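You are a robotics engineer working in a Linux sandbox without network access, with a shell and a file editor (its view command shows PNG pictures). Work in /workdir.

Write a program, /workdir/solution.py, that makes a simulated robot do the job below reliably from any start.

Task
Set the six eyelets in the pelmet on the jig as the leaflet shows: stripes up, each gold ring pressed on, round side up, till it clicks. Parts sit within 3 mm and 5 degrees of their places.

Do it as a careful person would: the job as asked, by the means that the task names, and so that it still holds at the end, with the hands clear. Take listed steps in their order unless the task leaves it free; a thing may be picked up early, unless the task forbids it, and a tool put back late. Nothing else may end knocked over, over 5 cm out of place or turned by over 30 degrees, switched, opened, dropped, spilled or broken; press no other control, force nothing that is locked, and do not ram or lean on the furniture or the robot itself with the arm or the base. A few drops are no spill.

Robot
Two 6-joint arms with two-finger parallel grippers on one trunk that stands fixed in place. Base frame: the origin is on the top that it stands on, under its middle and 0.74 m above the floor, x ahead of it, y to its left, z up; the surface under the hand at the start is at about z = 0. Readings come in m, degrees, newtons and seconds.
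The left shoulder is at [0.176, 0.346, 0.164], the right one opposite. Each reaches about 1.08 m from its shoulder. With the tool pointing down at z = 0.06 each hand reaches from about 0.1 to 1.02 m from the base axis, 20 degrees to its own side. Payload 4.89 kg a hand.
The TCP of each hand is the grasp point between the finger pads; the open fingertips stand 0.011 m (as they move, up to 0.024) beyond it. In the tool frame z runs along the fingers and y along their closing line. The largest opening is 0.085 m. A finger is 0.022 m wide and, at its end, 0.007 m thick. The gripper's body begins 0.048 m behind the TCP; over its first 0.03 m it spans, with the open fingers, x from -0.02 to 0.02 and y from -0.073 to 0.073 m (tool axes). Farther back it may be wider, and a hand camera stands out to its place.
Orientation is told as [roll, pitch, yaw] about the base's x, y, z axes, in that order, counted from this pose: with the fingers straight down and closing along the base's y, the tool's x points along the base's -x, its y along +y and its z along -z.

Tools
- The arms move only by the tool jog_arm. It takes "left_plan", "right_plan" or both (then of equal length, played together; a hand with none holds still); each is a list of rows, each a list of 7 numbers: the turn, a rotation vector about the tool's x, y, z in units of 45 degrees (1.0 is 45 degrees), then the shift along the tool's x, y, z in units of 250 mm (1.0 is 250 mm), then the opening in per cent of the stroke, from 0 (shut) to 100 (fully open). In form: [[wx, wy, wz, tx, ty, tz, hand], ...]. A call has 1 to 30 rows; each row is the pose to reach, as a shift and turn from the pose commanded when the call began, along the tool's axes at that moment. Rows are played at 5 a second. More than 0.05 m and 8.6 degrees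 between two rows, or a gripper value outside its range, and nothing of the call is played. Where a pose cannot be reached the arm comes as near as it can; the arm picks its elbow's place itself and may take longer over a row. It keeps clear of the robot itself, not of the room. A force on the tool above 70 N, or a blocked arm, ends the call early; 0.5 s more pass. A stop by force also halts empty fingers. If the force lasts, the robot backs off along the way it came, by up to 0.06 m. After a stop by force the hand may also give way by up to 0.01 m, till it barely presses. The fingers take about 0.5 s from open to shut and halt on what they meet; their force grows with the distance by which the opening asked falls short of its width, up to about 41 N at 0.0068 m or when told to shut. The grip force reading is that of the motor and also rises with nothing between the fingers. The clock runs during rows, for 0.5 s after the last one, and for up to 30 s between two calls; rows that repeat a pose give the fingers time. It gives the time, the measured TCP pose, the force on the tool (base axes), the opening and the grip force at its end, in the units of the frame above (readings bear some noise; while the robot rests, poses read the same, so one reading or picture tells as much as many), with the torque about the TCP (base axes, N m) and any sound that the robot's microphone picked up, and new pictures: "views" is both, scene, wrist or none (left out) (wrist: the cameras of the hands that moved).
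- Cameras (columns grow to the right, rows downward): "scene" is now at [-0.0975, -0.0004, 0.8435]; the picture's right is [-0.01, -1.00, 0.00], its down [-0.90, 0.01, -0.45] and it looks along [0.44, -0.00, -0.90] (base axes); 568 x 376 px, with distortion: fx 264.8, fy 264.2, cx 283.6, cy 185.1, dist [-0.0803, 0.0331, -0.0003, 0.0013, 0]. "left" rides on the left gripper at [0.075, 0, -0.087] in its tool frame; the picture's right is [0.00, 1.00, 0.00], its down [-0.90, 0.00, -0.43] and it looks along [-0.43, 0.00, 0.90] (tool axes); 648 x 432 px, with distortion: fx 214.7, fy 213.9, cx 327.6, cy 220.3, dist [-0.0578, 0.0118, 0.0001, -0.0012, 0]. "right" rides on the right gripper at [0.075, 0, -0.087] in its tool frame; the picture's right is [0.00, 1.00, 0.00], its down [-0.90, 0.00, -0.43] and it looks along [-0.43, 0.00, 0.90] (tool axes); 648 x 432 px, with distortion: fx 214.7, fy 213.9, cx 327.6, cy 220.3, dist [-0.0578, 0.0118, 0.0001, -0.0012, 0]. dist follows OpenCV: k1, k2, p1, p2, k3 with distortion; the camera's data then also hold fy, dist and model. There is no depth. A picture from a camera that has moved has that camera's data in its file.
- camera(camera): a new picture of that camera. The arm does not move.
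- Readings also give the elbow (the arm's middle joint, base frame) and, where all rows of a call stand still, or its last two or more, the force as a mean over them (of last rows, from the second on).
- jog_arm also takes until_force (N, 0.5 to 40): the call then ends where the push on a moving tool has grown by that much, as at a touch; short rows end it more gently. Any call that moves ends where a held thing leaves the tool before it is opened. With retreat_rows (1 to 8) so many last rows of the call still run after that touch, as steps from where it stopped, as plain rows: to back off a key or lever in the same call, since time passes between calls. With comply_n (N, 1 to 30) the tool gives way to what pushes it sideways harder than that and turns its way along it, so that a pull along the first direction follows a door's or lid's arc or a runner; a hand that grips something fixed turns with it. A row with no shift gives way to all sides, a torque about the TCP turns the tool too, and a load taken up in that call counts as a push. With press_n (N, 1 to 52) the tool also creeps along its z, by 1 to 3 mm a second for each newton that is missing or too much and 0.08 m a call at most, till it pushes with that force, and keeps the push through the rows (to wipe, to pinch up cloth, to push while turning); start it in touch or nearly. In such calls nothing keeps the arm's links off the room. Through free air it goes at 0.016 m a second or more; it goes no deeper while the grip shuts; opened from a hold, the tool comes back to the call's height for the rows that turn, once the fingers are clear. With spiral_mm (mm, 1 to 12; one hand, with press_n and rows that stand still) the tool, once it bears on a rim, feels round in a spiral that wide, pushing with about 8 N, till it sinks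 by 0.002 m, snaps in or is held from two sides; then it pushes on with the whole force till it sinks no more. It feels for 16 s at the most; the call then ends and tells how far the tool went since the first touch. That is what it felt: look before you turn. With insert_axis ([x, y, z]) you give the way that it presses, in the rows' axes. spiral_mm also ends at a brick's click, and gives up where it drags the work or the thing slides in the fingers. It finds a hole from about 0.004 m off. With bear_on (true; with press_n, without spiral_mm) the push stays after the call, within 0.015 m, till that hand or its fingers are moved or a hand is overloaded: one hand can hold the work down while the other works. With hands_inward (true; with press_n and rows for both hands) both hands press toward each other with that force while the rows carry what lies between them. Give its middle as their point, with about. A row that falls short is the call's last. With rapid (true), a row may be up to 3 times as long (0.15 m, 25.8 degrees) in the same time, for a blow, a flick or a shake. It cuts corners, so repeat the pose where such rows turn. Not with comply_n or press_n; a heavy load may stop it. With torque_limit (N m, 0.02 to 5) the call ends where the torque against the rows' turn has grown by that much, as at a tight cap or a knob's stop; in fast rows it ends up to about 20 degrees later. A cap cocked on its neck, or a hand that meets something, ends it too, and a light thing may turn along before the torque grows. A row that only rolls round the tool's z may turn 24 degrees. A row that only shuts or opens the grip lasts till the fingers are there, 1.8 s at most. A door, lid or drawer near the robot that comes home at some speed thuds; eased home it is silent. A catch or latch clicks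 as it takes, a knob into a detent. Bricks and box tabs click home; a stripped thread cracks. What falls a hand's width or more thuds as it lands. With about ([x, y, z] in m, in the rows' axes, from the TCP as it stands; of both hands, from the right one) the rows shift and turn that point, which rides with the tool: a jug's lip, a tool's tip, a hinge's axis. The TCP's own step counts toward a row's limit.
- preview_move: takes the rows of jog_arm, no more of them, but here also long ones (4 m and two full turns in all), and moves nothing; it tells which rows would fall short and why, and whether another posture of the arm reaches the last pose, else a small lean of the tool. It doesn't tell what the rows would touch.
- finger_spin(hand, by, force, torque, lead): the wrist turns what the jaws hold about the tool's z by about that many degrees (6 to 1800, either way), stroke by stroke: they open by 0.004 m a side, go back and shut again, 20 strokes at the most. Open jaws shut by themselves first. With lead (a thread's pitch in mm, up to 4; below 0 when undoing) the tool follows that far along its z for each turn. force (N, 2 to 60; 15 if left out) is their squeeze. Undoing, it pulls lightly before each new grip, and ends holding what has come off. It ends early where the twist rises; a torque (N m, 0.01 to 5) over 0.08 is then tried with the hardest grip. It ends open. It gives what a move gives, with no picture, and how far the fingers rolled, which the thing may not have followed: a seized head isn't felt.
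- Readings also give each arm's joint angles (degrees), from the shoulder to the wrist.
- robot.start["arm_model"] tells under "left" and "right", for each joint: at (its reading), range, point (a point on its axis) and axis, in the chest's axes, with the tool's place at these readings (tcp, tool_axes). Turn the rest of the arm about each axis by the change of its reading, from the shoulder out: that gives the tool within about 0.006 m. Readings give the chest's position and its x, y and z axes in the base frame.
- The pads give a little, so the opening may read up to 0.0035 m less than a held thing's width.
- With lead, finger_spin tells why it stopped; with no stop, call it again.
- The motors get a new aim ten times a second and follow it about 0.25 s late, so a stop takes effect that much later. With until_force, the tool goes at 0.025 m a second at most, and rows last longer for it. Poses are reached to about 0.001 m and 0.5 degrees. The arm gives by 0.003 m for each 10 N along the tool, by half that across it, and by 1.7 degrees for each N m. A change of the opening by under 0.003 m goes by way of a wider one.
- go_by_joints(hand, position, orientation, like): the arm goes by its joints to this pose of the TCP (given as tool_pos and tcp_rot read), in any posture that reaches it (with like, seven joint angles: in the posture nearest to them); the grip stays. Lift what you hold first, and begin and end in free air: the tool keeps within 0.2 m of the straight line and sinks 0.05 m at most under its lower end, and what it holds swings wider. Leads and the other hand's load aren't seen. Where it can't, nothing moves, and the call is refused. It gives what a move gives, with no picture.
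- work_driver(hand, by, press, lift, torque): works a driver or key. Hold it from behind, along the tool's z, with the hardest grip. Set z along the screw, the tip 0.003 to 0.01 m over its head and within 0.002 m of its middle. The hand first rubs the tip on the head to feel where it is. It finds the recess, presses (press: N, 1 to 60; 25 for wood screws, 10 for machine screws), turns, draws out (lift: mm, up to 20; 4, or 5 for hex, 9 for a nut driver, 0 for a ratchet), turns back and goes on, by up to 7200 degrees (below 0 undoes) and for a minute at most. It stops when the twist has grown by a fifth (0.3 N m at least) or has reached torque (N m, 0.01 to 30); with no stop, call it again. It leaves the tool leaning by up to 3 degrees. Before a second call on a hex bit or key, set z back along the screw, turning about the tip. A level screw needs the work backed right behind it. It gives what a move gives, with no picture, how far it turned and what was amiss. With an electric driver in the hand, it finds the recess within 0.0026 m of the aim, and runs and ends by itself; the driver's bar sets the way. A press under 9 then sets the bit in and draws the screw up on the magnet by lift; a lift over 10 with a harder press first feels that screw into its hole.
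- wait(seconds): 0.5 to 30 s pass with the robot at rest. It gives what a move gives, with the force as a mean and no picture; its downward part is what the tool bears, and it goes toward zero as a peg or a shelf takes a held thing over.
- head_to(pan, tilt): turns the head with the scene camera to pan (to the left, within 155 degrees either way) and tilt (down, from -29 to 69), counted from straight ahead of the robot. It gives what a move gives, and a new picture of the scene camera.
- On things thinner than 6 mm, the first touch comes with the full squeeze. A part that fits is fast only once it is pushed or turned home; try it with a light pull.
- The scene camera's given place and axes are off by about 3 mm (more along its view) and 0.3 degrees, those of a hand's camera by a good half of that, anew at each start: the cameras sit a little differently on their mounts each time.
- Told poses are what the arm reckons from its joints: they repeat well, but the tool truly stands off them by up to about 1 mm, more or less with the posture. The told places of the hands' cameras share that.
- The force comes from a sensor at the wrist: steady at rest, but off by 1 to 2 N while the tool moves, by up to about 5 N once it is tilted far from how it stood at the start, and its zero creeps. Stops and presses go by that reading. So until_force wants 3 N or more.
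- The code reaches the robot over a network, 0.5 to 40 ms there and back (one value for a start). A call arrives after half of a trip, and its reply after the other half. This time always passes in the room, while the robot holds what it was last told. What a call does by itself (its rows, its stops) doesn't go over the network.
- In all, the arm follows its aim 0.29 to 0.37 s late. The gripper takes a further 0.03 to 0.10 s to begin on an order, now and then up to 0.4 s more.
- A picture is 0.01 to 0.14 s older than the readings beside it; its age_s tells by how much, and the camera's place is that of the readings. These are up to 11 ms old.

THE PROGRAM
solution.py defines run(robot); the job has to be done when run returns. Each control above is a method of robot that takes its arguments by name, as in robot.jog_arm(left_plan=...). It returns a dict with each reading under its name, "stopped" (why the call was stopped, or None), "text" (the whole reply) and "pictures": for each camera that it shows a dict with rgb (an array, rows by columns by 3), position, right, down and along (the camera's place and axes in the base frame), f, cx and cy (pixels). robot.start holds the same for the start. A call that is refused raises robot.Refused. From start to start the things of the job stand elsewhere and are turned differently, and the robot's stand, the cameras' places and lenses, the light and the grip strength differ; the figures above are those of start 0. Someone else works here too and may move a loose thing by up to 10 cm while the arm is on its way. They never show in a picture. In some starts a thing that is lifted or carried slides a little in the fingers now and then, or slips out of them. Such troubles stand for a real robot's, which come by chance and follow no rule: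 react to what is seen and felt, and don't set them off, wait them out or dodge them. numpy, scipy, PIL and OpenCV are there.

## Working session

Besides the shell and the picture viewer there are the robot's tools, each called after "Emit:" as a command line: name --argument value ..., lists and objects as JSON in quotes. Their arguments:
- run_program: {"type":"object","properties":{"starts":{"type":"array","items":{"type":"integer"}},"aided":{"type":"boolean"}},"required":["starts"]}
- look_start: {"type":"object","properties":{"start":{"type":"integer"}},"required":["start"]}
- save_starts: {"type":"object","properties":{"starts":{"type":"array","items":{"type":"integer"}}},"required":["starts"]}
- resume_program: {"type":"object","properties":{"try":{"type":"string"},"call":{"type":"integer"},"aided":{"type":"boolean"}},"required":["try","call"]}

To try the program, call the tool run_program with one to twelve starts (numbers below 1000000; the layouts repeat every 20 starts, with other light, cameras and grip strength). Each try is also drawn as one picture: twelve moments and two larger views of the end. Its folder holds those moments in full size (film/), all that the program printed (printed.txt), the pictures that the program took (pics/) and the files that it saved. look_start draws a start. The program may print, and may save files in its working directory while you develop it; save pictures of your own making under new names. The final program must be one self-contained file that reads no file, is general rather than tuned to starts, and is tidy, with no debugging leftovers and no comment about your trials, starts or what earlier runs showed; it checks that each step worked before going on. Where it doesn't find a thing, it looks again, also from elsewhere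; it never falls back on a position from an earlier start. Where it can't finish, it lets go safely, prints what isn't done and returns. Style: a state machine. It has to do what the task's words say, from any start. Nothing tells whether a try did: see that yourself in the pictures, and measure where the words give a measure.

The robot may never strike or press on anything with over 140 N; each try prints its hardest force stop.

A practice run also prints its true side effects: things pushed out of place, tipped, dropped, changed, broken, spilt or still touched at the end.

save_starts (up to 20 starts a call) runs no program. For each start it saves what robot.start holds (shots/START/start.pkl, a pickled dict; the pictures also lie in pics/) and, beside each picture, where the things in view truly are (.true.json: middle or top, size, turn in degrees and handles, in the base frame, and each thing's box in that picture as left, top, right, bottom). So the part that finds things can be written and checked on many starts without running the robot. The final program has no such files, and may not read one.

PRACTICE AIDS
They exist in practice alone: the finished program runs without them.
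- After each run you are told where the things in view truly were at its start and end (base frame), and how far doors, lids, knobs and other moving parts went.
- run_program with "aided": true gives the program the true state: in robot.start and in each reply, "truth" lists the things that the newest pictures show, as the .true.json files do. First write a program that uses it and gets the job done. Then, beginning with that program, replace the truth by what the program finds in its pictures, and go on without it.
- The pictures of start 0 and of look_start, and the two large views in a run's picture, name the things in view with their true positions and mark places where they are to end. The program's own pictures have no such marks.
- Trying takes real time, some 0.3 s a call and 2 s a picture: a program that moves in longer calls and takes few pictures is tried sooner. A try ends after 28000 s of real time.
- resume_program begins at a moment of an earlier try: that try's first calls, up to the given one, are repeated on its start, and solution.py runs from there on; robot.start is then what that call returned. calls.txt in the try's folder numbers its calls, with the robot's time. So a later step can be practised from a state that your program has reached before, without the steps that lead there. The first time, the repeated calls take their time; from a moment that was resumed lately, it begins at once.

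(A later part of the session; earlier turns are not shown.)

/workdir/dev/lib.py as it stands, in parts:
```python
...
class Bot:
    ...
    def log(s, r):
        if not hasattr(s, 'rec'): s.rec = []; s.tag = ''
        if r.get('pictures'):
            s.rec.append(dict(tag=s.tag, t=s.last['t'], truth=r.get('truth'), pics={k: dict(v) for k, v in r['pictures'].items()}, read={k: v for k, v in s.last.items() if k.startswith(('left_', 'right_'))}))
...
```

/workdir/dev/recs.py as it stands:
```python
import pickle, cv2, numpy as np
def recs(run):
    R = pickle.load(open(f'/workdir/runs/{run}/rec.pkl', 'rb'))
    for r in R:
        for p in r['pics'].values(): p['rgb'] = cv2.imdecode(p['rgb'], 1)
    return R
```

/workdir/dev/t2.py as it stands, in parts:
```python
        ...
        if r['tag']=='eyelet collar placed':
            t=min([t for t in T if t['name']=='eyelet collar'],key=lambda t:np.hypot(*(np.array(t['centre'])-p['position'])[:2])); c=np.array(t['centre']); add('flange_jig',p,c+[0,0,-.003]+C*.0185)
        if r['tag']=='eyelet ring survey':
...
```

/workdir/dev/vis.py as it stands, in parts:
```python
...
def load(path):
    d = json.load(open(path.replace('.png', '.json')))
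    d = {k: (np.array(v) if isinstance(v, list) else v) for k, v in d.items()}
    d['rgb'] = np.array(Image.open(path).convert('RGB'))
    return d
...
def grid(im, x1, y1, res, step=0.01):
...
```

View /workdir/v/a.png

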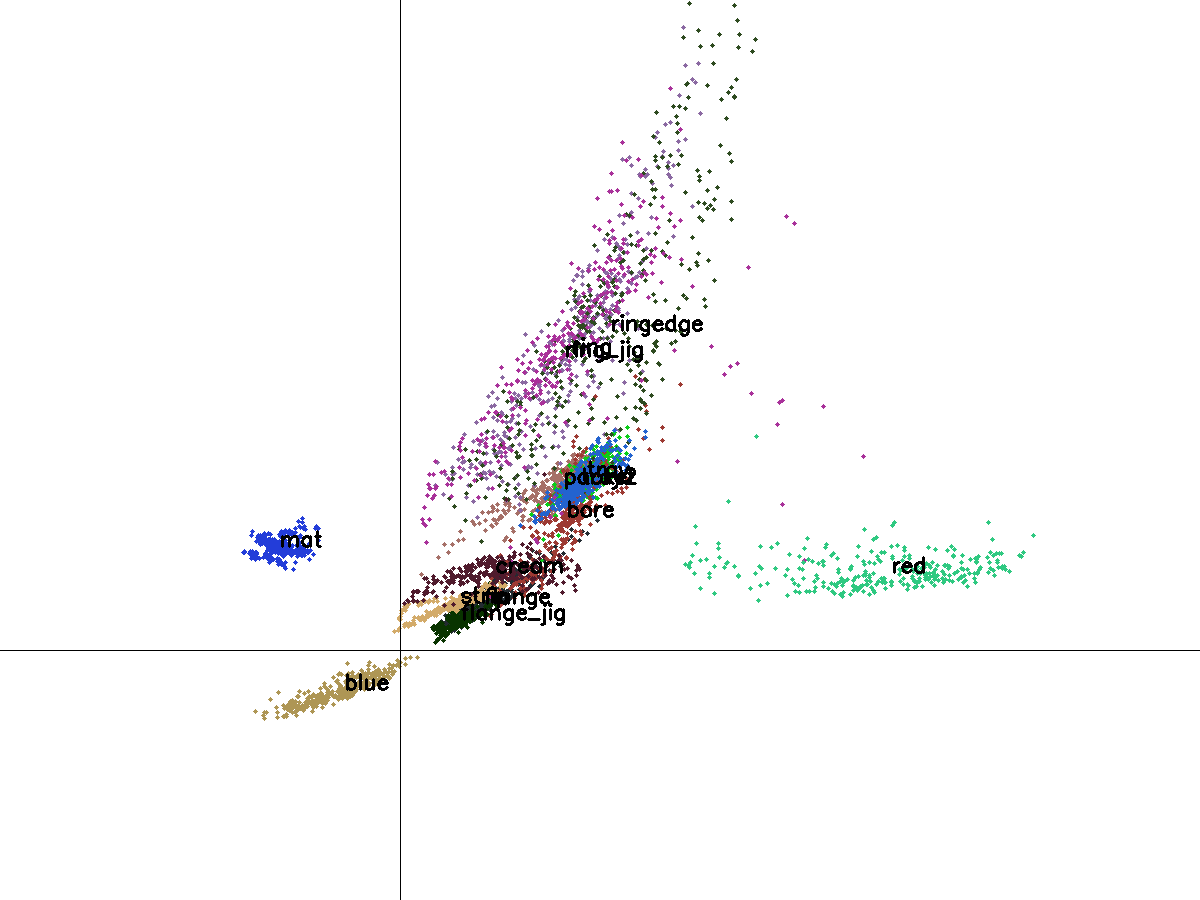

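```bash
mkdir -p /workdir/src; cd /workdir/src; cat > p1.py <<'E'
import math
from dataclasses import dataclass

import cv2
import numpy as np
from scipy import ndimage
from scipy.spatial.transform import Rotation

UP = np.array([0.0, 0.0, 1.0])
HOLE_Y = 0.07 * (np.arange(6) - 2.5)


def unit(v):
    return v / np.linalg.norm(v, axis=-1, keepdims=True)


def turn(rotvec):
    return Rotation.from_rotvec(rotvec).as_matrix()


def ramp(x, lo, hi):
    """0 at lo, 1 at hi, linear between them."""
    return np.clip((x - lo) / (hi - lo), 0.0, 1.0)


def tool_axes(roll=0.0, pitch=0.0, yaw=0.0):
    return Rotation.from_euler("xyz", [roll, pitch, yaw], degrees=True).as_matrix() @ np.diag([-1.0, 1.0, -1.0])


def tip_length(opening):
    """How far the fingertips stand beyond the TCP at this opening."""
    return math.sqrt(0.0575 ** 2 - (opening / 2 - 0.0055) ** 2) - 0.033


@dataclass
class Pose:
    p: np.ndarray
    r: np.ndarray

    def __call__(self, local):
        return np.asarray(local) @ self.r.T + self.p

    def local(self, points):
        return (np.asarray(points) - self.p) @ self.r

    def __matmul__(self, other):
        return Pose(self(other.p), self.r @ other.r)

    def inverse(self):
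        return Pose(-self.p @ self.r, self.r.T)

    @property
    def yaw(self):
        return math.degrees(math.atan2(-self.r[0, 1], self.r[1, 1]))

    @property
    def tilt(self):
        return math.degrees(math.acos(min(1.0, self.r[2, 2])))


def flat(x, y, z, yaw=0.0):
    return Pose(np.array([x, y, z], float), turn(UP * math.radians(yaw)))


class View:
    """A hand camera's picture: where it was taken, and what each pixel is made of."""

    def __init__(self, picture, tool, opening):
        self.rgb = cv2.GaussianBlur(np.asarray(picture["rgb"], np.float32), (0, 0), 0.6)
        axes = np.column_stack([picture["right"], picture["down"], picture["along"]])
        self.told = Pose(np.array(picture["position"], float), Rotation.from_matrix(axes).as_matrix())
        self.camera = self.told
        self.tool = tool
        self.focal = np.array([picture["f"], picture.get("fy", picture["f"])])
        self.middle = np.array([picture["cx"], picture["cy"]])
        self.dist = picture.get("dist", (0.0,) * 5)
        self.maps = self.materials()
        self.maps["clear"] = self.clear_of_hand(opening)

    def materials(self):
        red, green, blue = np.log(self.rgb + 4).transpose(2, 0, 1)
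        r, b = red - green, green - blue
        mat = (r < -0.1) & (b > 0.12)
        if mat.sum() > 5000:
            r, b = r - np.median(r[mat]) - 0.22, b - np.median(b[mat]) + 0.26
        light = self.rgb.mean(2)
        glare = np.percentile(light, 97)
        neutral = ramp(b, -0.02, 0.04) * ramp(b, 0.32, 0.22) * ramp(r, -0.08, 0.0) * ramp(r, 0.42, 0.3)
        maps = {
            "blue": ramp(b, 0.05, -0.02),
            "wood": ramp(b, 0.16, 0.26) * ramp(b, 0.7, 0.55) * ramp(r, 0.0, 0.1) * ramp(r, 0.6, 0.45),
            "gold": ramp(b - 0.7 * r, 0.24, 0.38) * ramp(r, -0.06, 0.02),
            "red": ramp(r - b, 0.15, 0.4),
            "grey": neutral * ramp(light, 0.95 * glare, 0.8 * glare),
            "white": neutral * ramp(light, 0.45 * glare, 0.6 * glare),
            "light": light,
            "yellowness": b,
            "any": np.ones_like(light),
        }
        maps["cloth"] = np.clip(maps["red"] + maps["white"], 0, 1)
        return {name: m.astype(np.float32) for name, m in maps.items()}

    def clear_of_hand(self, opening):
        """1 where the hand does not hide the view."""
        half, tip = opening / 2 - 0.001, tip_length(opening)
        sections = [(0.012, half, half + 0.010, tip + 0.001), (0.012, half, half + 0.013, tip - 0.030),
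                    (0.015, half, half + 0.025, tip - 0.040), (0.021, 0.008, 0.075, -0.070),
                    (0.030, -0.040, 0.040, -0.046), (0.040, -0.045, 0.045, -0.075)]
        clear = np.ones(self.rgb.shape[:2], np.float32)
        for first in (0, 1, 2, 4):
            for side in (-1, 1):
                corners = [(sx * x, side * y, z) for x, y0, y1, z in sections[first:first + 2]
                           for sx in (-1, 1) for y in (y0, y1)]
                cv2.fillConvexPoly(clear, cv2.convexHull(self.project(self.tool(corners)).astype(np.int32)), 0)
        return clear

    def project(self, points):
        local = self.camera.local(points)
        xy = np.clip(local[..., :2] / np.maximum(local[..., 2:], 1e-3), -2.2, 2.2)
        x, y = xy[..., 0], xy[..., 1]
        k1, k2, p1, p2, k3 = self.dist
        r2 = x * x + y * y
        gain = 1 + r2 * (k1 + r2 * (k2 + r2 * k3))
        bent = np.stack([x * gain + 2 * p1 * x * y + p2 * (r2 + 2 * x * x),
                         y * gain + 2 * p2 * x * y + p1 * (r2 + 2 * y * y)], -1)
        return (bent * self.focal + self.middle).astype(np.float32)

    def at(self, name, pixels):
        image = self.rgb if name == "rgb" else self.maps[name]
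        return cv2.remap(image, pixels, None, cv2.INTER_LINEAR)


@dataclass
class Edge:
    """Points on a part's outline, in the part's frame."""
    points: np.ndarray      # point, height on the wall, xyz
    normals: np.ndarray     # away from the material
    inside: str             # what the material looks like
    outside: str = None     # what lies beyond it, if not just anything else
    signal: str = "rgb"     # the picture in which the step is located


def round_edge(profile, centres=((0.0, 0.0),), hole=False, count=48, **looks):
    angle = np.linspace(0, 2 * np.pi, count, endpoint=False)
    out = np.stack([np.cos(angle), np.sin(angle), 0 * angle], 1)
    wall = np.stack([out * radius + UP * z for radius, z in profile], 1)
    points = np.concatenate([wall + [x, y, 0] for x, y in centres])
    return Edge(points, np.tile(-out if hole else out, (len(centres), 1)), **looks)


def straight_edge(start, end, count, **looks):
    """The material lies to the left of the way from start to end."""
    points = np.linspace(start, end, count + 2)[1:-1]
    normal = unit(np.cross(np.subtract(end, start), UP))
    return Edge(points[:, None], np.tile(normal, (count, 1)), **looks)


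def trace(view, edge, pose, span):
    """Look across the edge, up to span, for the step in the picture.

    Gives the points in sight, the way across, how far off the step lies, how sure it is, and a pixel's size.
    """
    walls, normals = pose(edge.points), edge.normals @ pose.r.T
    sight = walls[:, 0] - view.camera.p
    across = unit(np.cross(sight, np.cross(pose.r[:, 2], normals)))
    across *= np.sign(np.sum(across * normals, 1, keepdims=True))
    points = walls[np.arange(len(walls)), np.einsum("nkj,nj->nk", walls, across).argmax(1)]
    pixel = 1e-4 / np.maximum(np.linalg.norm(view.project(points + 1e-4 * across) - view.project(points), axis=1), 0.01)
    reach = int(np.clip(2 * span / np.median(pixel), 3, 40))
    steps = np.arange(-reach - 4, reach + 5) * 0.5
    pixels = view.project(points[:, None] + (steps * pixel[:, None])[..., None] * across[:, None])
    inside = view.at(edge.inside, pixels)
    outside = view.at(edge.outside, pixels) if edge.outside else 1 - inside
    signal = view.at(edge.signal, pixels)
    fall = signal[:, 2:-6] - signal[:, 6:-2]
    step = np.linalg.norm(fall, axis=2) if edge.signal == "rgb" else np.maximum(fall, 0)
    gate = inside[:, :-8] * outside[:, 8:]
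    rows = np.arange(len(points))
    best = np.clip((step * gate).argmax(1), 1, 2 * reach - 1)
    for _ in range(2):
        best = np.clip(best + np.argmax([step[rows, best + k] for k in (-1, 0, 1)], 0) - 1, 1, 2 * reach - 1)
    before, peak, after = (step[rows, best + k] for k in (-1, 0, 1))
    fine = np.clip(0.5 * (before - after) / np.minimum(before - 2 * peak + after, -1e-6), -0.5, 0.5)
    offset = (best + fine - reach) * 0.5 * pixel
    sure = gate[rows, best] * (peak >= np.maximum(before, after)) * ramp(peak, 0, np.median(peak) / 2 + 1e-6)
    seen = view.at("clear", pixels)[:, reach:reach + 9].min(1) > 0.99
    return points[seen], across[seen], offset[seen], sure[seen], pixel[seen]


@dataclass
class Match:
    pose: Pose
    support: float      # share of the outline in sight that lies on steps in the pictures
    seen: float         # share of the outline that is in sight


def fit(views, edges, guess, slack, span=0.003, calibrate=False):
    """Move the guess until the edges lie on those in the views.

    slack: how far it may be off in x, y, z (m) and about these axes (degrees).
    With calibrate, the camera's place on its mount is found too.
    """
    stiffness = 1 / np.array([*slack[:3], *np.radians(slack[3:]), *[0.002] * 3, *[0.004] * 3]) ** 2
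    state, pose = np.zeros(12), guess
    free = 12 if calibrate else 6
    for reach in (span, span, span / 2, span / 3, 0.0, 0.0):
        rows, misses, sures = [], [], []
        for view in views:
            for edge in edges:
                points, across, offset, sure, pixel = trace(view, edge, pose, reach)
                cam = view.camera
                row = np.hstack([across, np.cross(points - pose.p, across),
                                 -across @ cam.r, -np.cross(points - cam.p, across) @ cam.r])
                rows.append(row[:, :free] / pixel[:, None])
                misses.append(offset / pixel)
                sures.append(sure)
        rows, misses, sures = np.concatenate(rows), np.concatenate(misses), np.concatenate(sures)
        change = np.zeros(free)
        for scale in (3.0, 1.5, 0.8, 0.5, 0.5):
            weight = sures / (1 + ((misses - rows @ change) / scale) ** 2)
            change = np.linalg.solve((rows.T * weight) @ rows + np.diag(stiffness[:free]),
                                     (rows.T * weight) @ misses - (stiffness * state)[:free])
        state[:free] += change
        pose = Pose(guess.p + state[:3], turn(state[3:6]) @ guess.r)
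        if calibrate:
            for view in views:
                view.camera = view.told @ Pose(state[6:9], turn(state[9:]))
    good = (sures > 0.25) & (np.abs(misses - rows @ change) < 0.9)
    total = len(views) * sum(len(edge.points) for edge in edges)
    fit.last = rows, misses - rows @ change, sures
    return Match(pose, good.sum() / max(len(good), 1), len(good) / total)


ROW = [(0.0, y) for y in HOLE_Y]
POCKETS = [round_edge([(0.023, 0.0), (0.023, -0.005)], ROW, hole=True, count=36, inside="blue", outside="wood")]
E
cd ../dev; cat > pv.py <<'E'
import sys; sys.path.insert(0,'/workdir/src')
from p1 import *
from recs import recs
np.set_printoptions(suppress=True,precision=2,linewidth=200)
def mkview(r,side=None):
    side=side or list(r['pics'])[-1]; rd=r['read']
    v=View(r['pics'][side],Pose(np.array(rd[side+'_tool_pos']),tool_axes(*rd[side+'_tcp_rot'])),rd[side+'_grip_width']); v.side=side; v.rec=r
    return v
def draw(v,edges,pose,sc=1,span=0.0,im=None):
    if im is None:
        im=v.rgb[...,::-1].copy(); im[v.maps['clear']<.5]+=(60,0,0)
        im=cv2.resize(np.clip(im,0,255).astype(np.uint8),None,fx=sc,fy=sc,interpolation=cv2.INTER_CUBIC)
    for e in edges:
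        pts,ac,off,sure,px=trace(v,e,pose,span)
        if not len(pts): continue
        for a,b,s in zip(v.project(pts),v.project(pts+ac*off[:,None]),sure):
            cv2.circle(im,tuple(np.round((a+.5)*sc-.5).astype(int)),max(0,sc//4),(255,255,0),-1)
            if sc>2: cv2.circle(im,tuple(np.round((b+.5)*sc-.5).astype(int)),max(0,sc//4),(0,255,0) if s>.25 else (0,0,255),-1)
    return im
def crop(v,im,p,h,sc):
    c=(v.project(np.array(p))+.5)*sc
    return cv2.getRectSubPix(im,(2*h*sc,2*h*sc),(float(c[0]),float(c[1])))[::-1,::-1]
def sheet(ims,cols,out='../v/a.png'):
    ims=[np.ascontiguousarray(i) for i in ims]
    while len(ims)%cols: ims.append(ims[0]*0)
    cv2.imwrite(out,np.vstack([np.hstack(ims[k:k+cols]) for k in range(0,len(ims),cols)]))
E
cat > t3.py <<'E'
from pv import *
import time,pickle
M={}
for s in (0,1,2,3,5,7):
    R=recs(f'011_start{s}')
    for side,idx in (('left',range(1,7)),('right',range(7,13))):
        V=[mkview(R[i]) for i in idx]
        raw=[fit([v],POCKETS,flat(.27,.01,.025),(.01,.01,.01,1,.01,3),.005) for v in V]
        t=time.time(); m=fit(V,POCKETS,flat(.27,.01,.025),(.01,.01,.0002,.01,.01,3),.005,True); t=time.time()-t
        mount=V[0].told.inverse()@V[0].camera; M[s,side]=mount
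        res=fit.last[1][fit.last[2]>.25]
        print(s,side,m.pose.p*1000,'yaw %.2f'%m.pose.yaw,'sup %.2f seen %.2f'%(m.support,m.seen),'mount',mount.p*1000,Rotation.from_matrix(mount.r).as_rotvec(degrees=True),'res %.2f %.2f'%(np.median(res),res.std()),'%.2fs'%t)
        one=[fit([v],POCKETS,m.pose,(.01,.01,.01,1,.01,3)) for v in V]
        print('     ',*[np.append((o.pose.p-m.pose.p)*1000,o.pose.yaw-m.pose.yaw).round(1) for o in one])
pickle.dump(M,open('mounts.pkl','wb'))
R=recs('011_start0')
sheet([draw(mkview(R[i]),POCKETS,flat(.27,.01,.025))[::-1,::-1] for i in (1,21,46,56)],2)
E
python t3.py
```

```text
0 left [269.56   9.3   25.05] yaw 0.04 sup 0.77 seen 0.75 mount [-1.85 -0.69  1.88] [0.02 0.01 0.05] res 0.43 0.33 0.04s
      [-0.1 -0.3  0.2 -0. ] [ 0.1 -0.3 -0.2  0.2] [-0.1  0.4 -0.8 -0. ] [ 0. -0. -0. -0.] [-0.   0.1 -0.2 -0. ] [-0.3  0.2 -0.2 -0.2]
0 right [269.67   9.13  24.91] yaw -0.05 sup 0.69 seen 0.75 mount [ 0.42 -0.01  1.07] [-0.07  0.02 -0.01] res 0.34 0.39 0.04s
      [0.  0.  0.1 0. ] [ 0.2 -0.3  1.4 -0.1] [ 0.3 -0.4 -0.4 -0.1] [-0.1  0.1 -0.   0. ] [-0.2 -0.1  0.2 -0.1] [-0.2  0.1  0.   0. ]
1 left [269.53   9.96  24.93] yaw -0.10 sup 0.77 seen 0.76 mount [ 0.41  0.68 -0.7 ] [-0.05 -0.05  0.18] res 0.38 0.35 0.04s
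      [ 0.1  0.2  0.  -0. ] [ 0.1 -0.2 -0.2  0.2] [-0.3 -0.5  1.2 -0.2] [-0.1  0.   0.  -0.1] [-0.2 -0.5  0.1  0.1] [-0.2  0.   0.2 -0.1]
1 right [269.11   9.51  24.96] yaw -0.04 sup 0.70 seen 0.76 mount [ 1.51  0.7  -1.67] [-0.02 -0.22 -0.23] res 0.40 0.39 0.04s
      [-0.2  0.2  0.1  0. ] [ 0.1  0.3  1.1 -0.2] [-0.1 -0.1 -0.2 -0. ] [ 0.1 -0.  -0.1 -0. ] [-0.3 -0.3  0.1 -0. ] [ 0.1 -0.1 -0.3  0.1]
2 left [268.96  10.5   25.04] yaw 0.00 sup 0.76 seen 0.76 mount [ 0.73  1.32 -0.68] [-0.2  -0.09  0.03] res 0.45 0.32 0.04s
      [ 0.  -0.1 -0.   0. ] [-0.1 -0.4 -0.   0.2] [-0.5 -0.1  0.9 -0.2] [ 0.2  0.1 -0.1 -0. ] [-0.1 -0.2 -0.1 -0. ] [-0.5  0.1 -0.2 -0.3]
2 right [269.62   9.58  24.8 ] yaw 0.04 sup 0.74 seen 0.76 mount [ 2.33  0.78 -1.97] [-0.04 -0.09 -0.02] res 0.37 0.38 0.04s
      [ 0.  -0.3  0.1  0. ] [ 0.1  0.5 -0.3 -0.2] [ 0.2 -0.1 -0.5 -0. ] [-0.2  0.1  0.1 -0.1] [-0.7  0.1  0.4 -0.2] [ 0.   0.   0.2 -0.1]
3 left [269.62  10.87  25.06] yaw 0.00 sup 0.77 seen 0.76 mount [-0.07 -0.48 -3.46] [-0.16  0.17  0.  ] res 0.44 0.39 0.04s
      [-0.3 -0.3  0.3  0.1] [ 0.2 -0.3 -0.1  0.1] [ 0.   0.2 -0.2 -0. ] [ 0.1 -0.  -0.2 -0. ] [ 0.  -0.  -0.2 -0.1] [ 0.4  0.1 -0.1  0. ]
3 right [269.4   10.94  24.96] yaw 0.10 sup 0.76 seen 0.75 mount [-0.65  0.25 -0.29] [-0.01 -0.22 -0.01] res 0.41 0.35 0.04s
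      [ 0.  -0.   0.1  0. ] [-0.1 -0.1  1.6 -0.2] [ 0.  -0.3 -0.5  0. ] [-0.   0.1 -0.1  0. ] [-0.2  0.   0.2 -0. ] [ 0.3 -0.3 -0.2 -0.2]
5 left [269.91   9.19  24.85] yaw -0.04 sup 0.75 seen 0.76 mount [ 0.22  1.84 -3.31] [ 0.02  0.03 -0.03] res 0.38 0.39 0.04s
      [ 0.  -0.2 -0.2  0.1] [ 0.6 -0.3 -0.5  0.2] [-0.2 -0.7  1.3 -0.1] [-0.2 -0.   0.1  0. ] [-0.1  0.2 -0.5  0. ] [-0.1 -0.1  0.2 -0.1]
5 right [270.38   9.08  25.01] yaw 0.10 sup 0.70 seen 0.75 mount [0.6  1.14 1.04] [-0.1  -0.14 -0.04] res 0.38 0.39 0.04s
      [-0.4 -0.  -0.1  0. ] [ 0.4 -0.1  1.4 -0.3] [ 0.2 -0.  -0.2 -0.1] [-0.1  0.1  0.2 -0.1] [-0.4  0.1  0.2 -0.3] [-0.1 -0.1  0.3  0.2]
7 left [270.54  10.79  24.97] yaw 0.16 sup 0.74 seen 0.75 mount [-1.7  -0.98  1.07] [-0.03  0.05  0.1 ] res 0.36 0.36 0.04s
      [-0.  -0.1  0.1  0. ] [ 0.2 -0.4 -0.3  0.2] [-0.2 -0.5  1.3 -0.2] [ 0.1 -0.1 -0.1  0. ] [-0.1  0.2  0.2  0. ] [-0.1 -0.1  0.4 -0. ]
7 right [269.    10.04  24.89] yaw -0.03 sup 0.75 seen 0.75 mount [-0.16 -0.37  1.12] [ 0.12  0.14 -0.05] res 0.40 0.36 0.04s
      [ 0.1 -0.   0.1  0.1] [ 0.1  0.4  0.5 -0.3] [ 0.  -0.1 -0.2 -0. ] [-0.1  0.1 -0.1 -0. ] [-0.4  0.   0.2 -0.1] [-0.  -0.2  0.   0. ]
```

View /workdir/v/a.png

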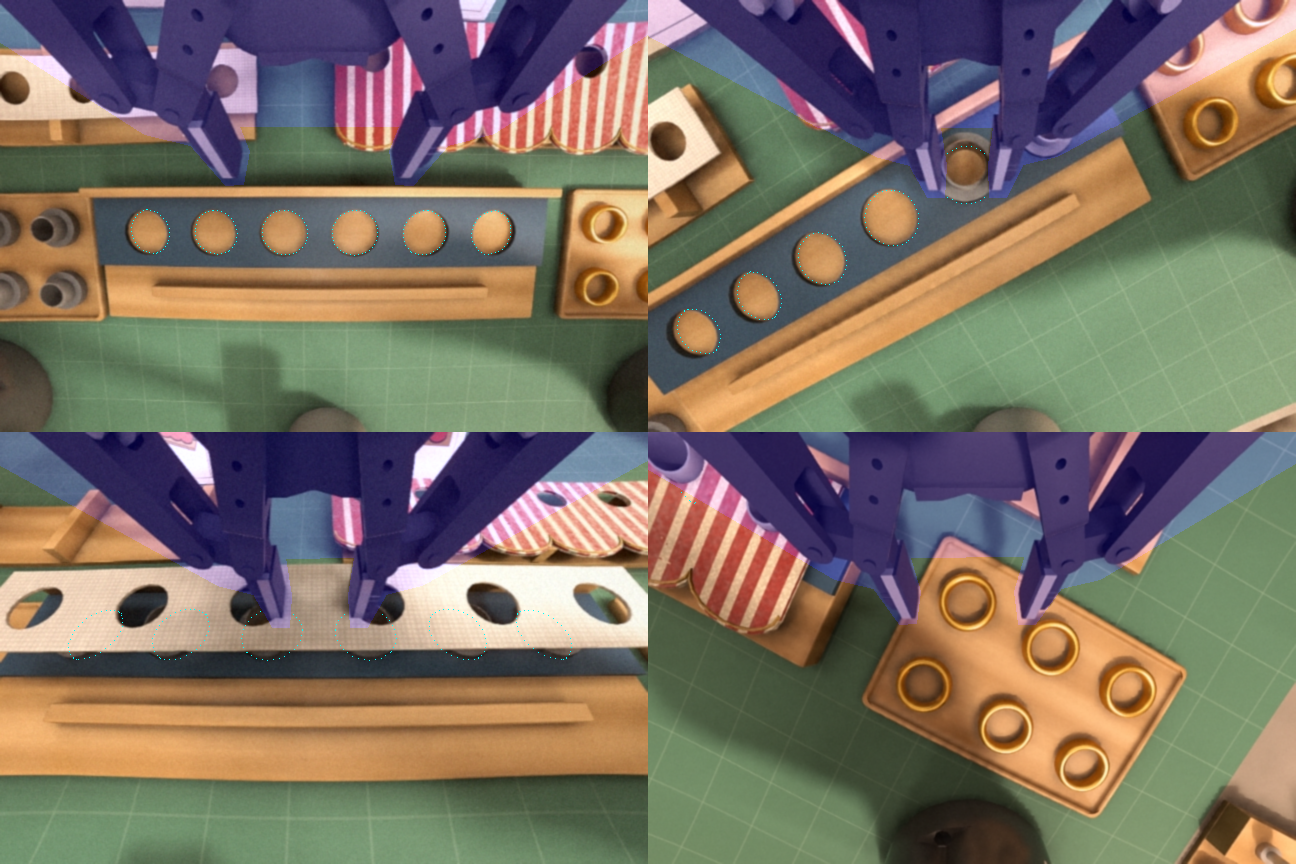

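```bash
cd /workdir/dev; cat > t4.py <<'E'
from pv import *
import pickle
M=pickle.load(open('mounts.pkl','rb'))
for s in (0,5):
    R=recs(f'011_start{s}')
    for i in (1,2,3,4,8):
        v=mkview(R[i]); v.camera=v.told@M[s,v.side]
        m=fit([v],POCKETS,flat(.27,.01,.025),(.01,.01,.0001,.01,.01,3))
        pts,ac,off,sure,px=trace(v,POCKETS[0],m.pose,0.001)
        top=pts[:,2]>.0225; g=sure>.25
        print(s,i,'top off mm %.2f px %.2f'%(np.median(off[top&g])*1e3,np.median((off/px)[top&g])),'floor %.2f px %.2f'%(np.median(off[~top&g])*1e3,np.median((off/px)[~top&g])), 'sure top %.2f floor %.2f'%(g[top].mean(),g[~top].mean()))
R=recs('011_start5'); ims=[]
for i in (3,8):
    v=mkview(R[i]); v.camera=v.told@M[5,v.side]
    m=fit([v],POCKETS,flat(.27,.01,.025),(.01,.01,.0001,.01,.01,3))
    im=draw(v,POCKETS,m.pose,4,0.001)
    ims+=[crop(v,im,m.pose([0,y,0]),40,4) for y in HOLE_Y[[0,1,2,3,5]]]
sheet(ims,5)
E
python t4.py
```

```text
0 1 top off mm 0.32 px 0.33 floor 0.45 px 0.45 sure top 1.00 floor 0.82
0 2 top off mm 0.28 px 0.38 floor 0.44 px 0.57 sure top 0.98 floor 0.77
0 3 top off mm 0.10 px 0.15 floor 0.41 px 0.52 sure top 0.95 floor 0.51
0 4 top off mm 0.13 px 0.17 floor 0.19 px 0.23 sure top 0.98 floor 0.61
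0 8 top off mm 0.15 px 0.20 floor 0.25 px 0.33 sure top 0.88 floor 0.67
5 1 top off mm 0.14 px 0.15 floor 0.48 px 0.48 sure top 1.00 floor 0.84
5 2 top off mm 0.23 px 0.30 floor 0.48 px 0.60 sure top 0.86 floor 0.77
5 3 top off mm 0.10 px 0.13 floor 0.31 px 0.38 sure top 0.92 floor 0.55
5 4 top off mm 0.13 px 0.17 floor 0.25 px 0.29 sure top 0.98 floor 0.66
5 8 top off mm 0.25 px 0.33 floor 0.38 px 0.51 sure top 0.95 floor 0.74
```

View /workdir/v/a.png

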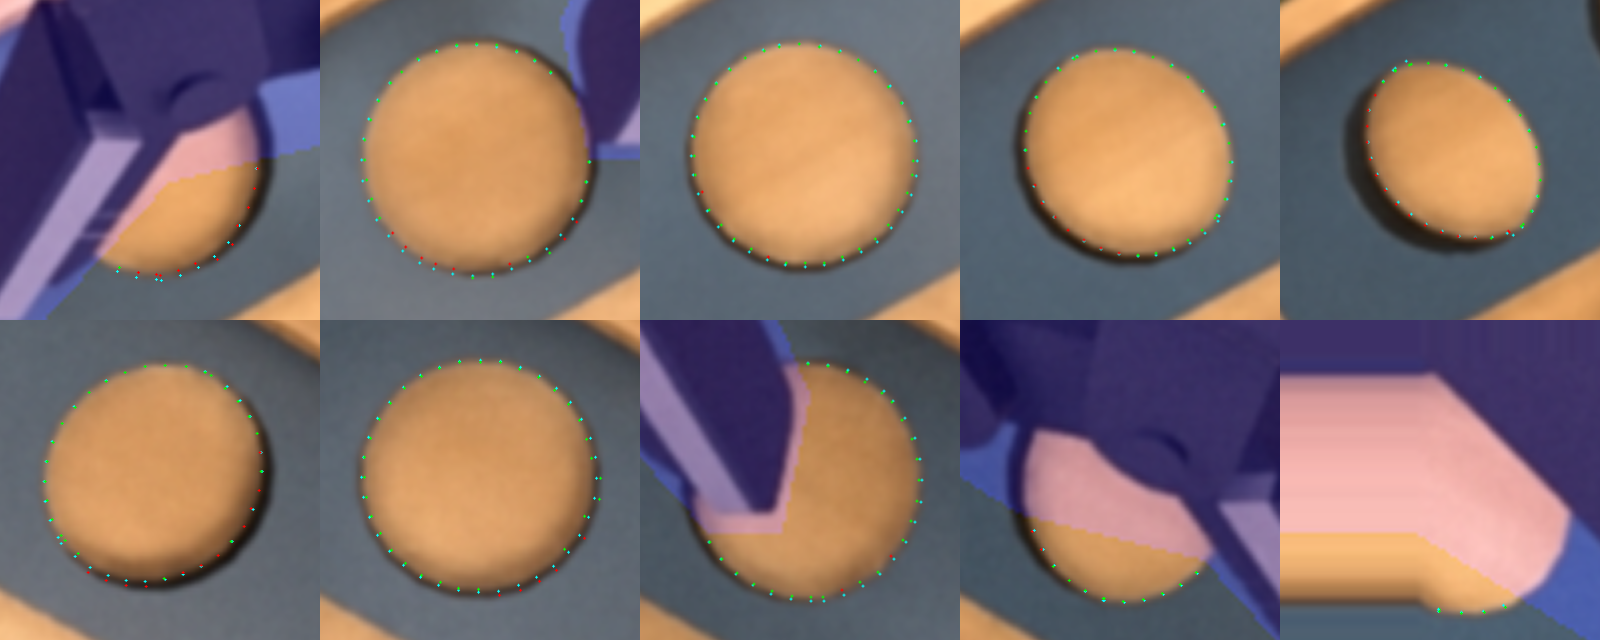

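```bash
cd /workdir/src; python - <<'E'
s=open('p1.py').read()
s=s.replace('''        sections = [(0.012, half, half + 0.010, tip + 0.001), (0.012, half, half + 0.013, tip - 0.030),
                    (0.015, half, half + 0.025, tip - 0.040), (0.021, 0.008, 0.075, -0.070),
                    (0.030, -0.040, 0.040, -0.046), (0.040, -0.045, 0.045, -0.075)]''','''        sections = [(0.0115, half, half + 0.009, tip), (0.0115, half, half + 0.010, tip - 0.030),
                    (0.0115, half, half + 0.028, tip - 0.040), (0.017, 0.008, 0.052, -0.075),
                    (0.020, -0.020, 0.020, -0.052), (0.030, -0.030, 0.030, -0.080)]''')
s=s.replace('''    inside: str             # what the material looks like
    outside: str = None     # what lies beyond it, if not just anything else
''','''    inside: str = None      # what the material looks like (None: unlike what lies beyond)
    outside: str = None     # what lies beyond it (None: unlike the material)
''')
s=s.replace('''    inside = view.at(edge.inside, pixels)
''','''    inside = view.at(edge.inside, pixels) if edge.inside else 1 - view.at(edge.outside, pixels)
''')
s=s.replace('''[(0.023, 0.0), (0.023, -0.005)], ROW, hole=True, count=36, inside="blue", outside="wood")]''','''[(0.02285, 0.0), (0.0226, -0.005)], ROW, hole=True, count=36, outside="wood")]
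COLLAR = [round_edge([(0.022, 0.0), (0.022, 0.005)], inside="grey"),
          round_edge([(0.0122, 0.0185)], hole=True, inside="any", outside="any", signal="light")]
RING = [round_edge([(0.022, 0.0), (0.022, 0.002), (0.0212, 0.0055), (0.0198, 0.0074), (0.018, 0.008)], inside="any", outside="any", signal="yellowness"),
        round_edge([(0.015, 0.0), (0.015, 0.004), (0.0158, 0.007), (0.017, 0.008)], hole=True, inside="any", outside="any", signal="yellowness")]''')
open('p1.py','w').write(s)
E
cd ../dev; python t3.py | cut -c1-170 | head -8; cp ../v/a.png ../v/b.png; cat > t5.py <<'E'
from pv import *
import pickle
M=pickle.load(open('mounts.pkl','rb'))
ims=[]
for s in (0,1,5):
    R=recs(f'011_start{s}')
    for i,name,E,h in ((14,'eyelet collar',COLLAR,.009),(22,'eyelet collar',COLLAR,.009),(56,'eyelet ring',RING,.004)):
        v=mkview(R[i]); v.camera=v.told@M[s,v.side]
        ts=sorted([t for t in R[i]['truth'] if t['name']==name],key=lambda t:np.hypot(*(t['centre']-v.camera.p)[:2]))
        for t in ts[:1]+ts[4:5]*(i!=22):
            g=flat(*(np.array(t['centre'])-[0,0,h]))
            m=fit([v],E,g,(.005,.005,.0001,.01,.01,.01))
            print(s,i,(m.pose.p-g.p)*1e3,m.support,m.seen)
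            ims.append(crop(v,draw(v,E,m.pose,4,.001),m.pose([0,0,h]),38,4))
sheet(ims,5)
E
python t5.py
```

```text
0 left [269.55   9.33  25.08] yaw 0.08 sup 0.95 seen 0.82 mount [-1.73 -0.81  2.04] [ 0.01 -0.02  0.02] res 0.03 0.33 0.03s
      [-0.1 -0.2  0.2 -0. ] [ 0.   0.1  0.1 -0. ] [ 0.1 -0.  -0.   0. ] [-0.   0.   0.1  0. ] [-0.   0.  -0.2 -0. ] [-0.   0.  -0.4 -0. ]
0 right [269.7    9.25  24.87] yaw -0.01 sup 0.92 seen 0.83 mount [0.33 0.17 1.33] [0.02 0.05 0.01] res 0.03 0.32 0.04s
      [ 0.1 -0.1  0.1 -0. ] [ 0.   0.1 -0.1  0. ] [ 0.1  0.   0.  -0. ] [-0.1  0.1  0.1  0. ] [ 0.   0.   0.2 -0. ] [-0.  -0.  -0.1  0. ]
1 left [269.56   9.98  24.88] yaw -0.04 sup 0.95 seen 0.83 mount [ 0.52  0.61 -0.48] [-0.05 -0.08  0.12] res 0.01 0.34 0.04s
      [ 0.1  0.2  0.1 -0. ] [ 0.  0. -0.  0.] [-0.  -0.2  0.1  0.1] [-0.1  0.   0.1 -0. ] [ 0.  -0.1 -0.1 -0. ] [-0.  -0.   0.1 -0. ]
1 right [269.18   9.67  25.02] yaw 0.01 sup 0.94 seen 0.83 mount [ 1.11  0.9  -1.54] [ 0.04 -0.13 -0.25] res 0.09 0.36 0.03s
      [-0.2  0.1  0.2  0. ] [ 0.1  0.3 -0.  -0. ] [-0.1  0.   0.1 -0. ] [ 0.1 -0.3 -0.1  0. ] [-0.  -0.1  0.1 -0. ] [ 0.1 -0.  -0.4 -0. ]
0 14 [-0.63 -0.17  0.01] 0.9583333333333334 1.0
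0 14 [-0.64 -0.39 -0.01] 0.6770833333333334 1.0
0 22 [-0.02 -1.04  0.01] 0.9791666666666666 1.0
0 56 [-0.09 -0.86  0.01] 0.6145833333333334 1.0
0 56 [-0.73 -2.43  0.01] 0.7395833333333334 1.0
1 14 [-0.72 -0.6   0.01] 0.9270833333333334 1.0
1 14 [-0.97 -0.36 -0.  ] 0.71875 1.0
1 22 [-0.73 -0.4   0.  ] 1.0 1.0
1 56 [-0.88  0.02  0.  ] 0.5 1.0
1 56 [-0.91 -1.14  0.01] 0.625 1.0
5 14 [-0.   -1.27  0.01] 0.90625 1.0
5 14 [ 0.08 -1.27 -0.  ] 0.75 1.0
5 22 [-0.5  -1.45  0.01] 1.0 1.0
5 56 [ 0.57 -1.5   0.01] 0.6041666666666666 1.0
5 56 [ 0.6  -2.65  0.01] 0.7291666666666666 1.0
```

View /workdir/v/a.png

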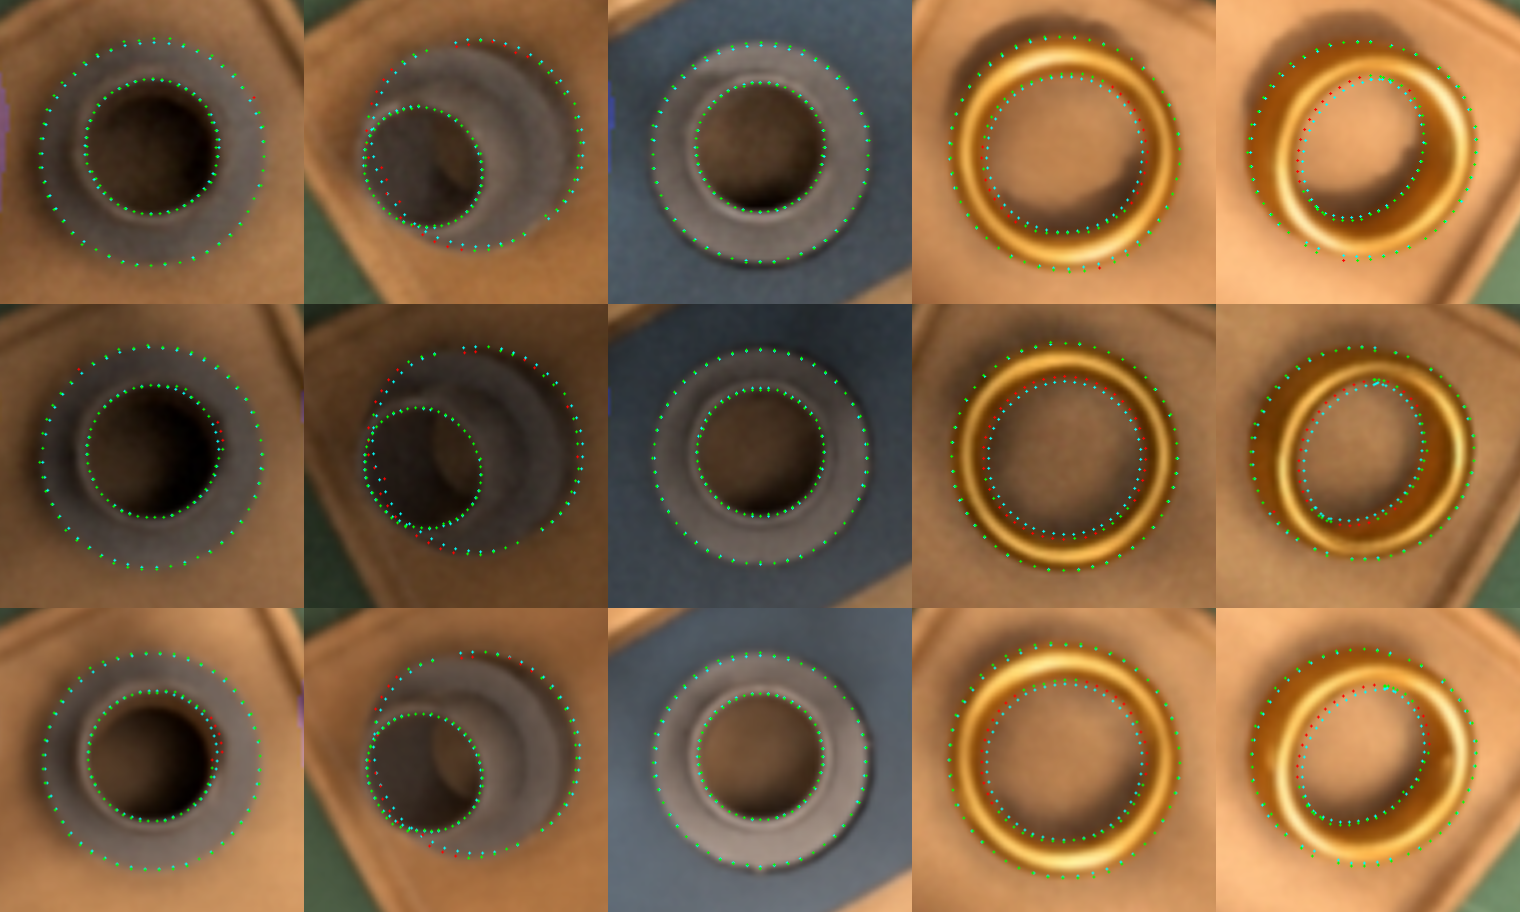

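View /workdir/v/b.png

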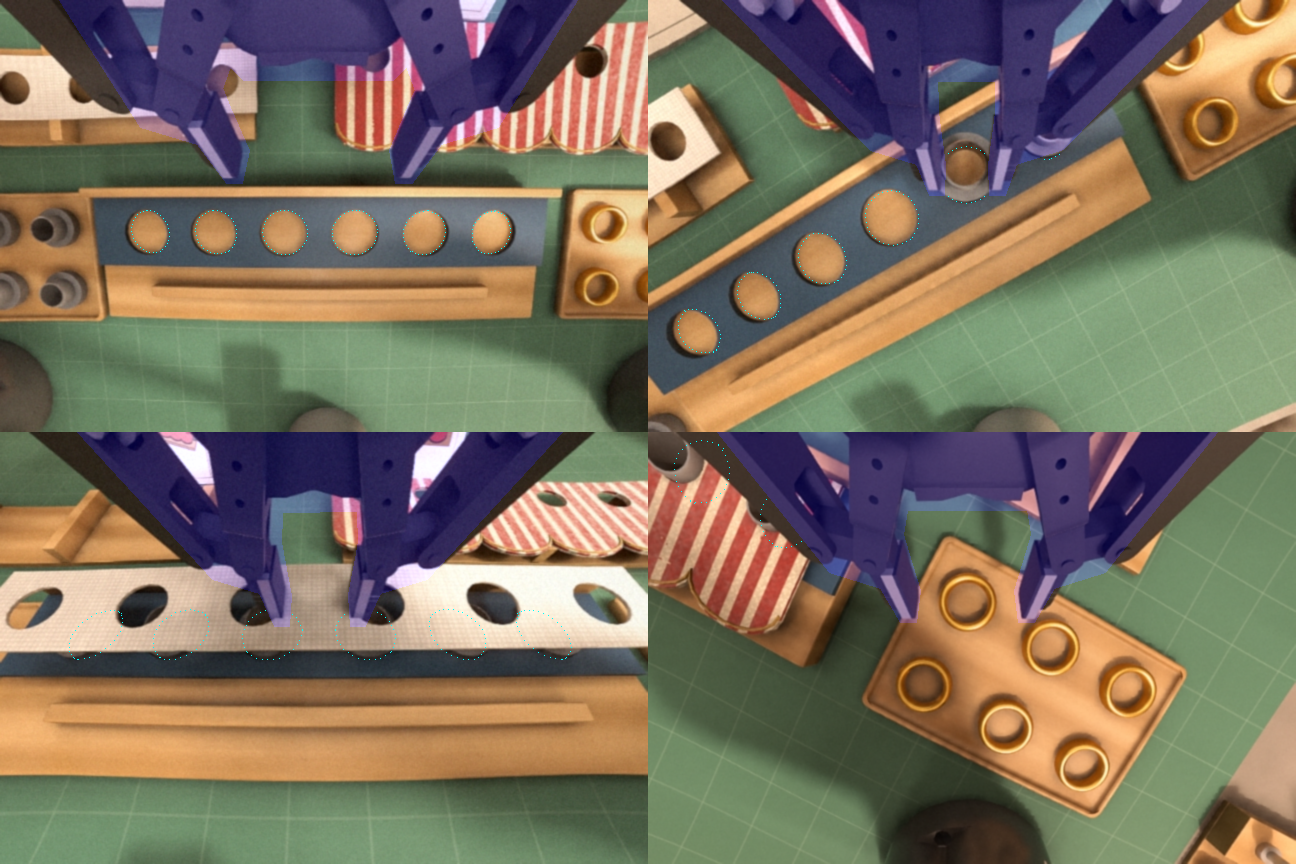

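```bash
cd /workdir/src; sed -i 's/(0.017, 0.008, 0.052, -0.075)/(0.017, 0.008, 0.064, -0.075)/' p1.py; cd ../dev; cat > t6.py <<'E'
from pv import *
import pickle
from scipy.optimize import minimize
M=pickle.load(open('mounts.pkl','rb'))
cases={'collar':[],'ring':[]}
for s in (0,1,2,5,7):
    R=recs(f'011_start{s}')
    for tag,kind,z0 in (('eyelet collar hover','collar',.005),('eyelet ring hover','ring',.005),('eyelet collar survey','collar',.005),('eyelet ring survey','ring',.005)):
        r=[r for r in R if r['tag']==tag][0]
        v=mkview(r); v.camera=v.told@M[s,v.side]
        for t in r['truth']:
            if t['name']=='eyelet '+kind and t['foot_top_z'][0]<.007: cases[kind].append((v,flat(*t['centre'][:2],z0)))
def mk(kind,q):
    q=np.array(q)*1e-3
    if kind=='collar': return [round_edge([(q[0], 0.0), (q[1], q[2])], inside="grey"), round_edge([(q[3], q[4])], hole=True, inside="any", outside="any", signal="light")]
    return [round_edge([(q[0], 0.0), (q[1], 0.004), (q[2], 0.007)], inside="any", outside="any", signal="yellowness"),
        round_edge([(q[3], 0.0), (q[4], 0.004), (q[5], 0.007)], hole=True, inside="any", outside="any", signal="yellowness")]
for kind,q0 in (('collar',[22,22,5,12.2,18.5]),('ring',[22.3,22,20.5,15.8,16,17])):
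    def cost(q):
        E=mk(kind,q); c=0
        for v,g in cases[kind][::2]:
            m=fit([v],E,g,(.005,.005,.00001,.01,.01,.01),.002); _,res,su=fit.last
            c+=np.mean(np.where(su>.25,np.minimum(res**2,1),1))
        return c/len(cases[kind][::2])
    o=minimize(cost,q0,method='Nelder-Mead',options=dict(initial_simplex=np.vstack([q0,q0+np.eye(len(q0))*.6]),maxfev=160))
    print(kind,o.x,o.fun,cost(q0))
    E=mk(kind,o.x)
    for sl in ((.005,.005,.02,.01,.01,.01),(.005,.005,.02,10,10,.01)):
        out=np.array([[*(m.pose.p-g.p)*1e3,m.pose.tilt,m.support,np.hypot(*(g.p-v.camera.p)[:2])*1e3,'hover' in v.rec['tag']] for v,g in cases[kind] for m in [fit([v],E,g,sl,.003)]])
        for nm,sel in (('near hover',(out[:,5]<30)&(out[:,6]>0)),('far hover',(out[:,5]>=30)&(out[:,6]>0)),('survey',out[:,6]==0)): print('  ',nm,sel.sum(),out[sel,:5].mean(0),out[sel,:5].std(0))
E
time python t6.py
```

```text
collar [22.25 22.28  6.14 12.13 17.21] 0.19447160399616006 0.33431071259513223
   near hover 5 [-0.44 -0.27 -0.12  0.    0.95] [0.34 0.59 0.37 0.   0.05]
   far hover 25 [-0.83  0.14  0.29  0.    0.89] [0.59 0.74 0.86 0.   0.05]
   survey 30 [-1.95 -0.38 -2.08  0.    0.89] [0.8  1.09 1.85 0.   0.07]
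   near hover 5 [-0.44 -0.23 -0.1   0.35  0.95] [0.34 0.63 0.37 0.18 0.04]
   far hover 25 [-1.05  0.53 -0.32  1.14  0.91] [0.88 0.94 1.09 0.42 0.06]
   survey 30 [-1.99 -0.23 -2.39  1.13  0.89] [0.92 1.25 2.32 0.51 0.07]
ring [21.38 21.92 21.64 16.65 15.15 15.45] 0.14975565031708074 0.21069093150255702
   near hover 5 [-0.72 -0.49 -0.53  0.    0.87] [0.62 0.76 0.51 0.   0.1 ]
   far hover 25 [-0.6  -0.39 -0.34  0.    0.96] [0.57 0.76 0.38 0.   0.04]
   survey 30 [-0.83 -0.84 -0.14  0.    0.96] [0.83 0.67 0.63 0.   0.06]
   near hover 5 [-0.61 -0.29 -1.01  6.18  0.86] [0.73 0.96 0.56 2.58 0.12]
   far hover 25 [-0.73 -0.88 -1.23  1.39  0.95] [0.63 0.86 0.7  0.87 0.05]
   survey 30 [-0.66 -0.7   0.4   1.74  0.96] [1.12 0.76 1.28 1.24 0.06]
real	1m2.496s
user	1m2.145s
sys	0m0.391s
```

```bash
cd /workdir/dev; cat > t7.py <<'E'
from pv import *
import pickle
M=pickle.load(open('mounts.pkl','rb'))
def ortho(v,z,x0,x1,y0,y1,res,name='rgb'):
    X,Y=np.meshgrid(np.arange(x1,x0,-res),np.arange(y1,y0,-res),indexing='ij')
    return v.at(name,v.project(np.stack([X,Y,X*0+z],-1)))
R=recs('011_start0'); ims=[]
import vis
for i,z in ((54,.033),(48,.030)):
    v=mkview(R[i]); v.camera=v.told@M[0,v.side]
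    im=np.clip(ortho(v,z,.17,.32,-.22,.24,.0003),0,255).astype(np.uint8)[...,::-1]
    ims.append(vis.grid(im,.32,.24,.0003))
sheet(ims,1)
for s in (0,1,2,3,5,7):
    R=recs(f'011_start{s}'); T=R[-1]['truth']
    print(s,[(t['name'][-6:],t['centre'],t['tilt']) for t in T if t['name'] in('buckram strip','striped pelmet')],[t['centre'][2] for t in T if t['name']=='eyelet ring'],[t['centre'][2] for t in T if t['name']=='eyelet collar'], [t['foot_top_z'] for t in T if 'jig' in t['name']])
E
python t7.py
```

```text
0 [(' strip', [0.271, 0.01, 0.029], 0), ('pelmet', [0.243, 0.01, 0.031], 0)] [0.037, 0.037, 0.037, 0.037, 0.037, 0.037] [0.029, 0.029, 0.029, 0.029, 0.029, 0.029] [[0.0, 0.038]]
1 [(' strip', [0.271, 0.01, 0.029], 0), ('pelmet', [0.243, 0.01, 0.031], 0)] [0.037, 0.037, 0.037, 0.037, 0.039, 0.039] [0.029, 0.029, 0.029, 0.029, 0.029, 0.029] [[0.0, 0.038]]
2 [(' strip', [0.269, 0.01, 0.029], 0), ('pelmet', [0.241, 0.011, 0.031], 0)] [0.037, 0.037, 0.037, 0.037, 0.037, 0.037] [0.029, 0.029, 0.029, 0.029, 0.029, 0.029] [[0.0, 0.038]]
3 [(' strip', [0.271, 0.01, 0.029], 0), ('pelmet', [0.243, 0.01, 0.031], 0)] [0.037, 0.037, 0.037, 0.037, 0.037, 0.037] [0.029, 0.029, 0.029, 0.029, 0.029, 0.029] [[0.0, 0.038]]
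5 [(' strip', [0.27, 0.009, 0.029], 0), ('pelmet', [0.242, 0.009, 0.031], 0)] [0.037, 0.037, 0.037, 0.037, 0.037, 0.037] [0.029, 0.029, 0.029, 0.029, 0.029, 0.029] [[0.0, 0.038]]
7 [(' strip', [0.27, 0.011, 0.029], 0), ('pelmet', [0.242, 0.01, 0.031], 0)] [0.037, 0.037, 0.037, 0.037, 0.037, 0.037] [0.029, 0.029, 0.029, 0.029, 0.029, 0.029] [[0.0, 0.038]]
```

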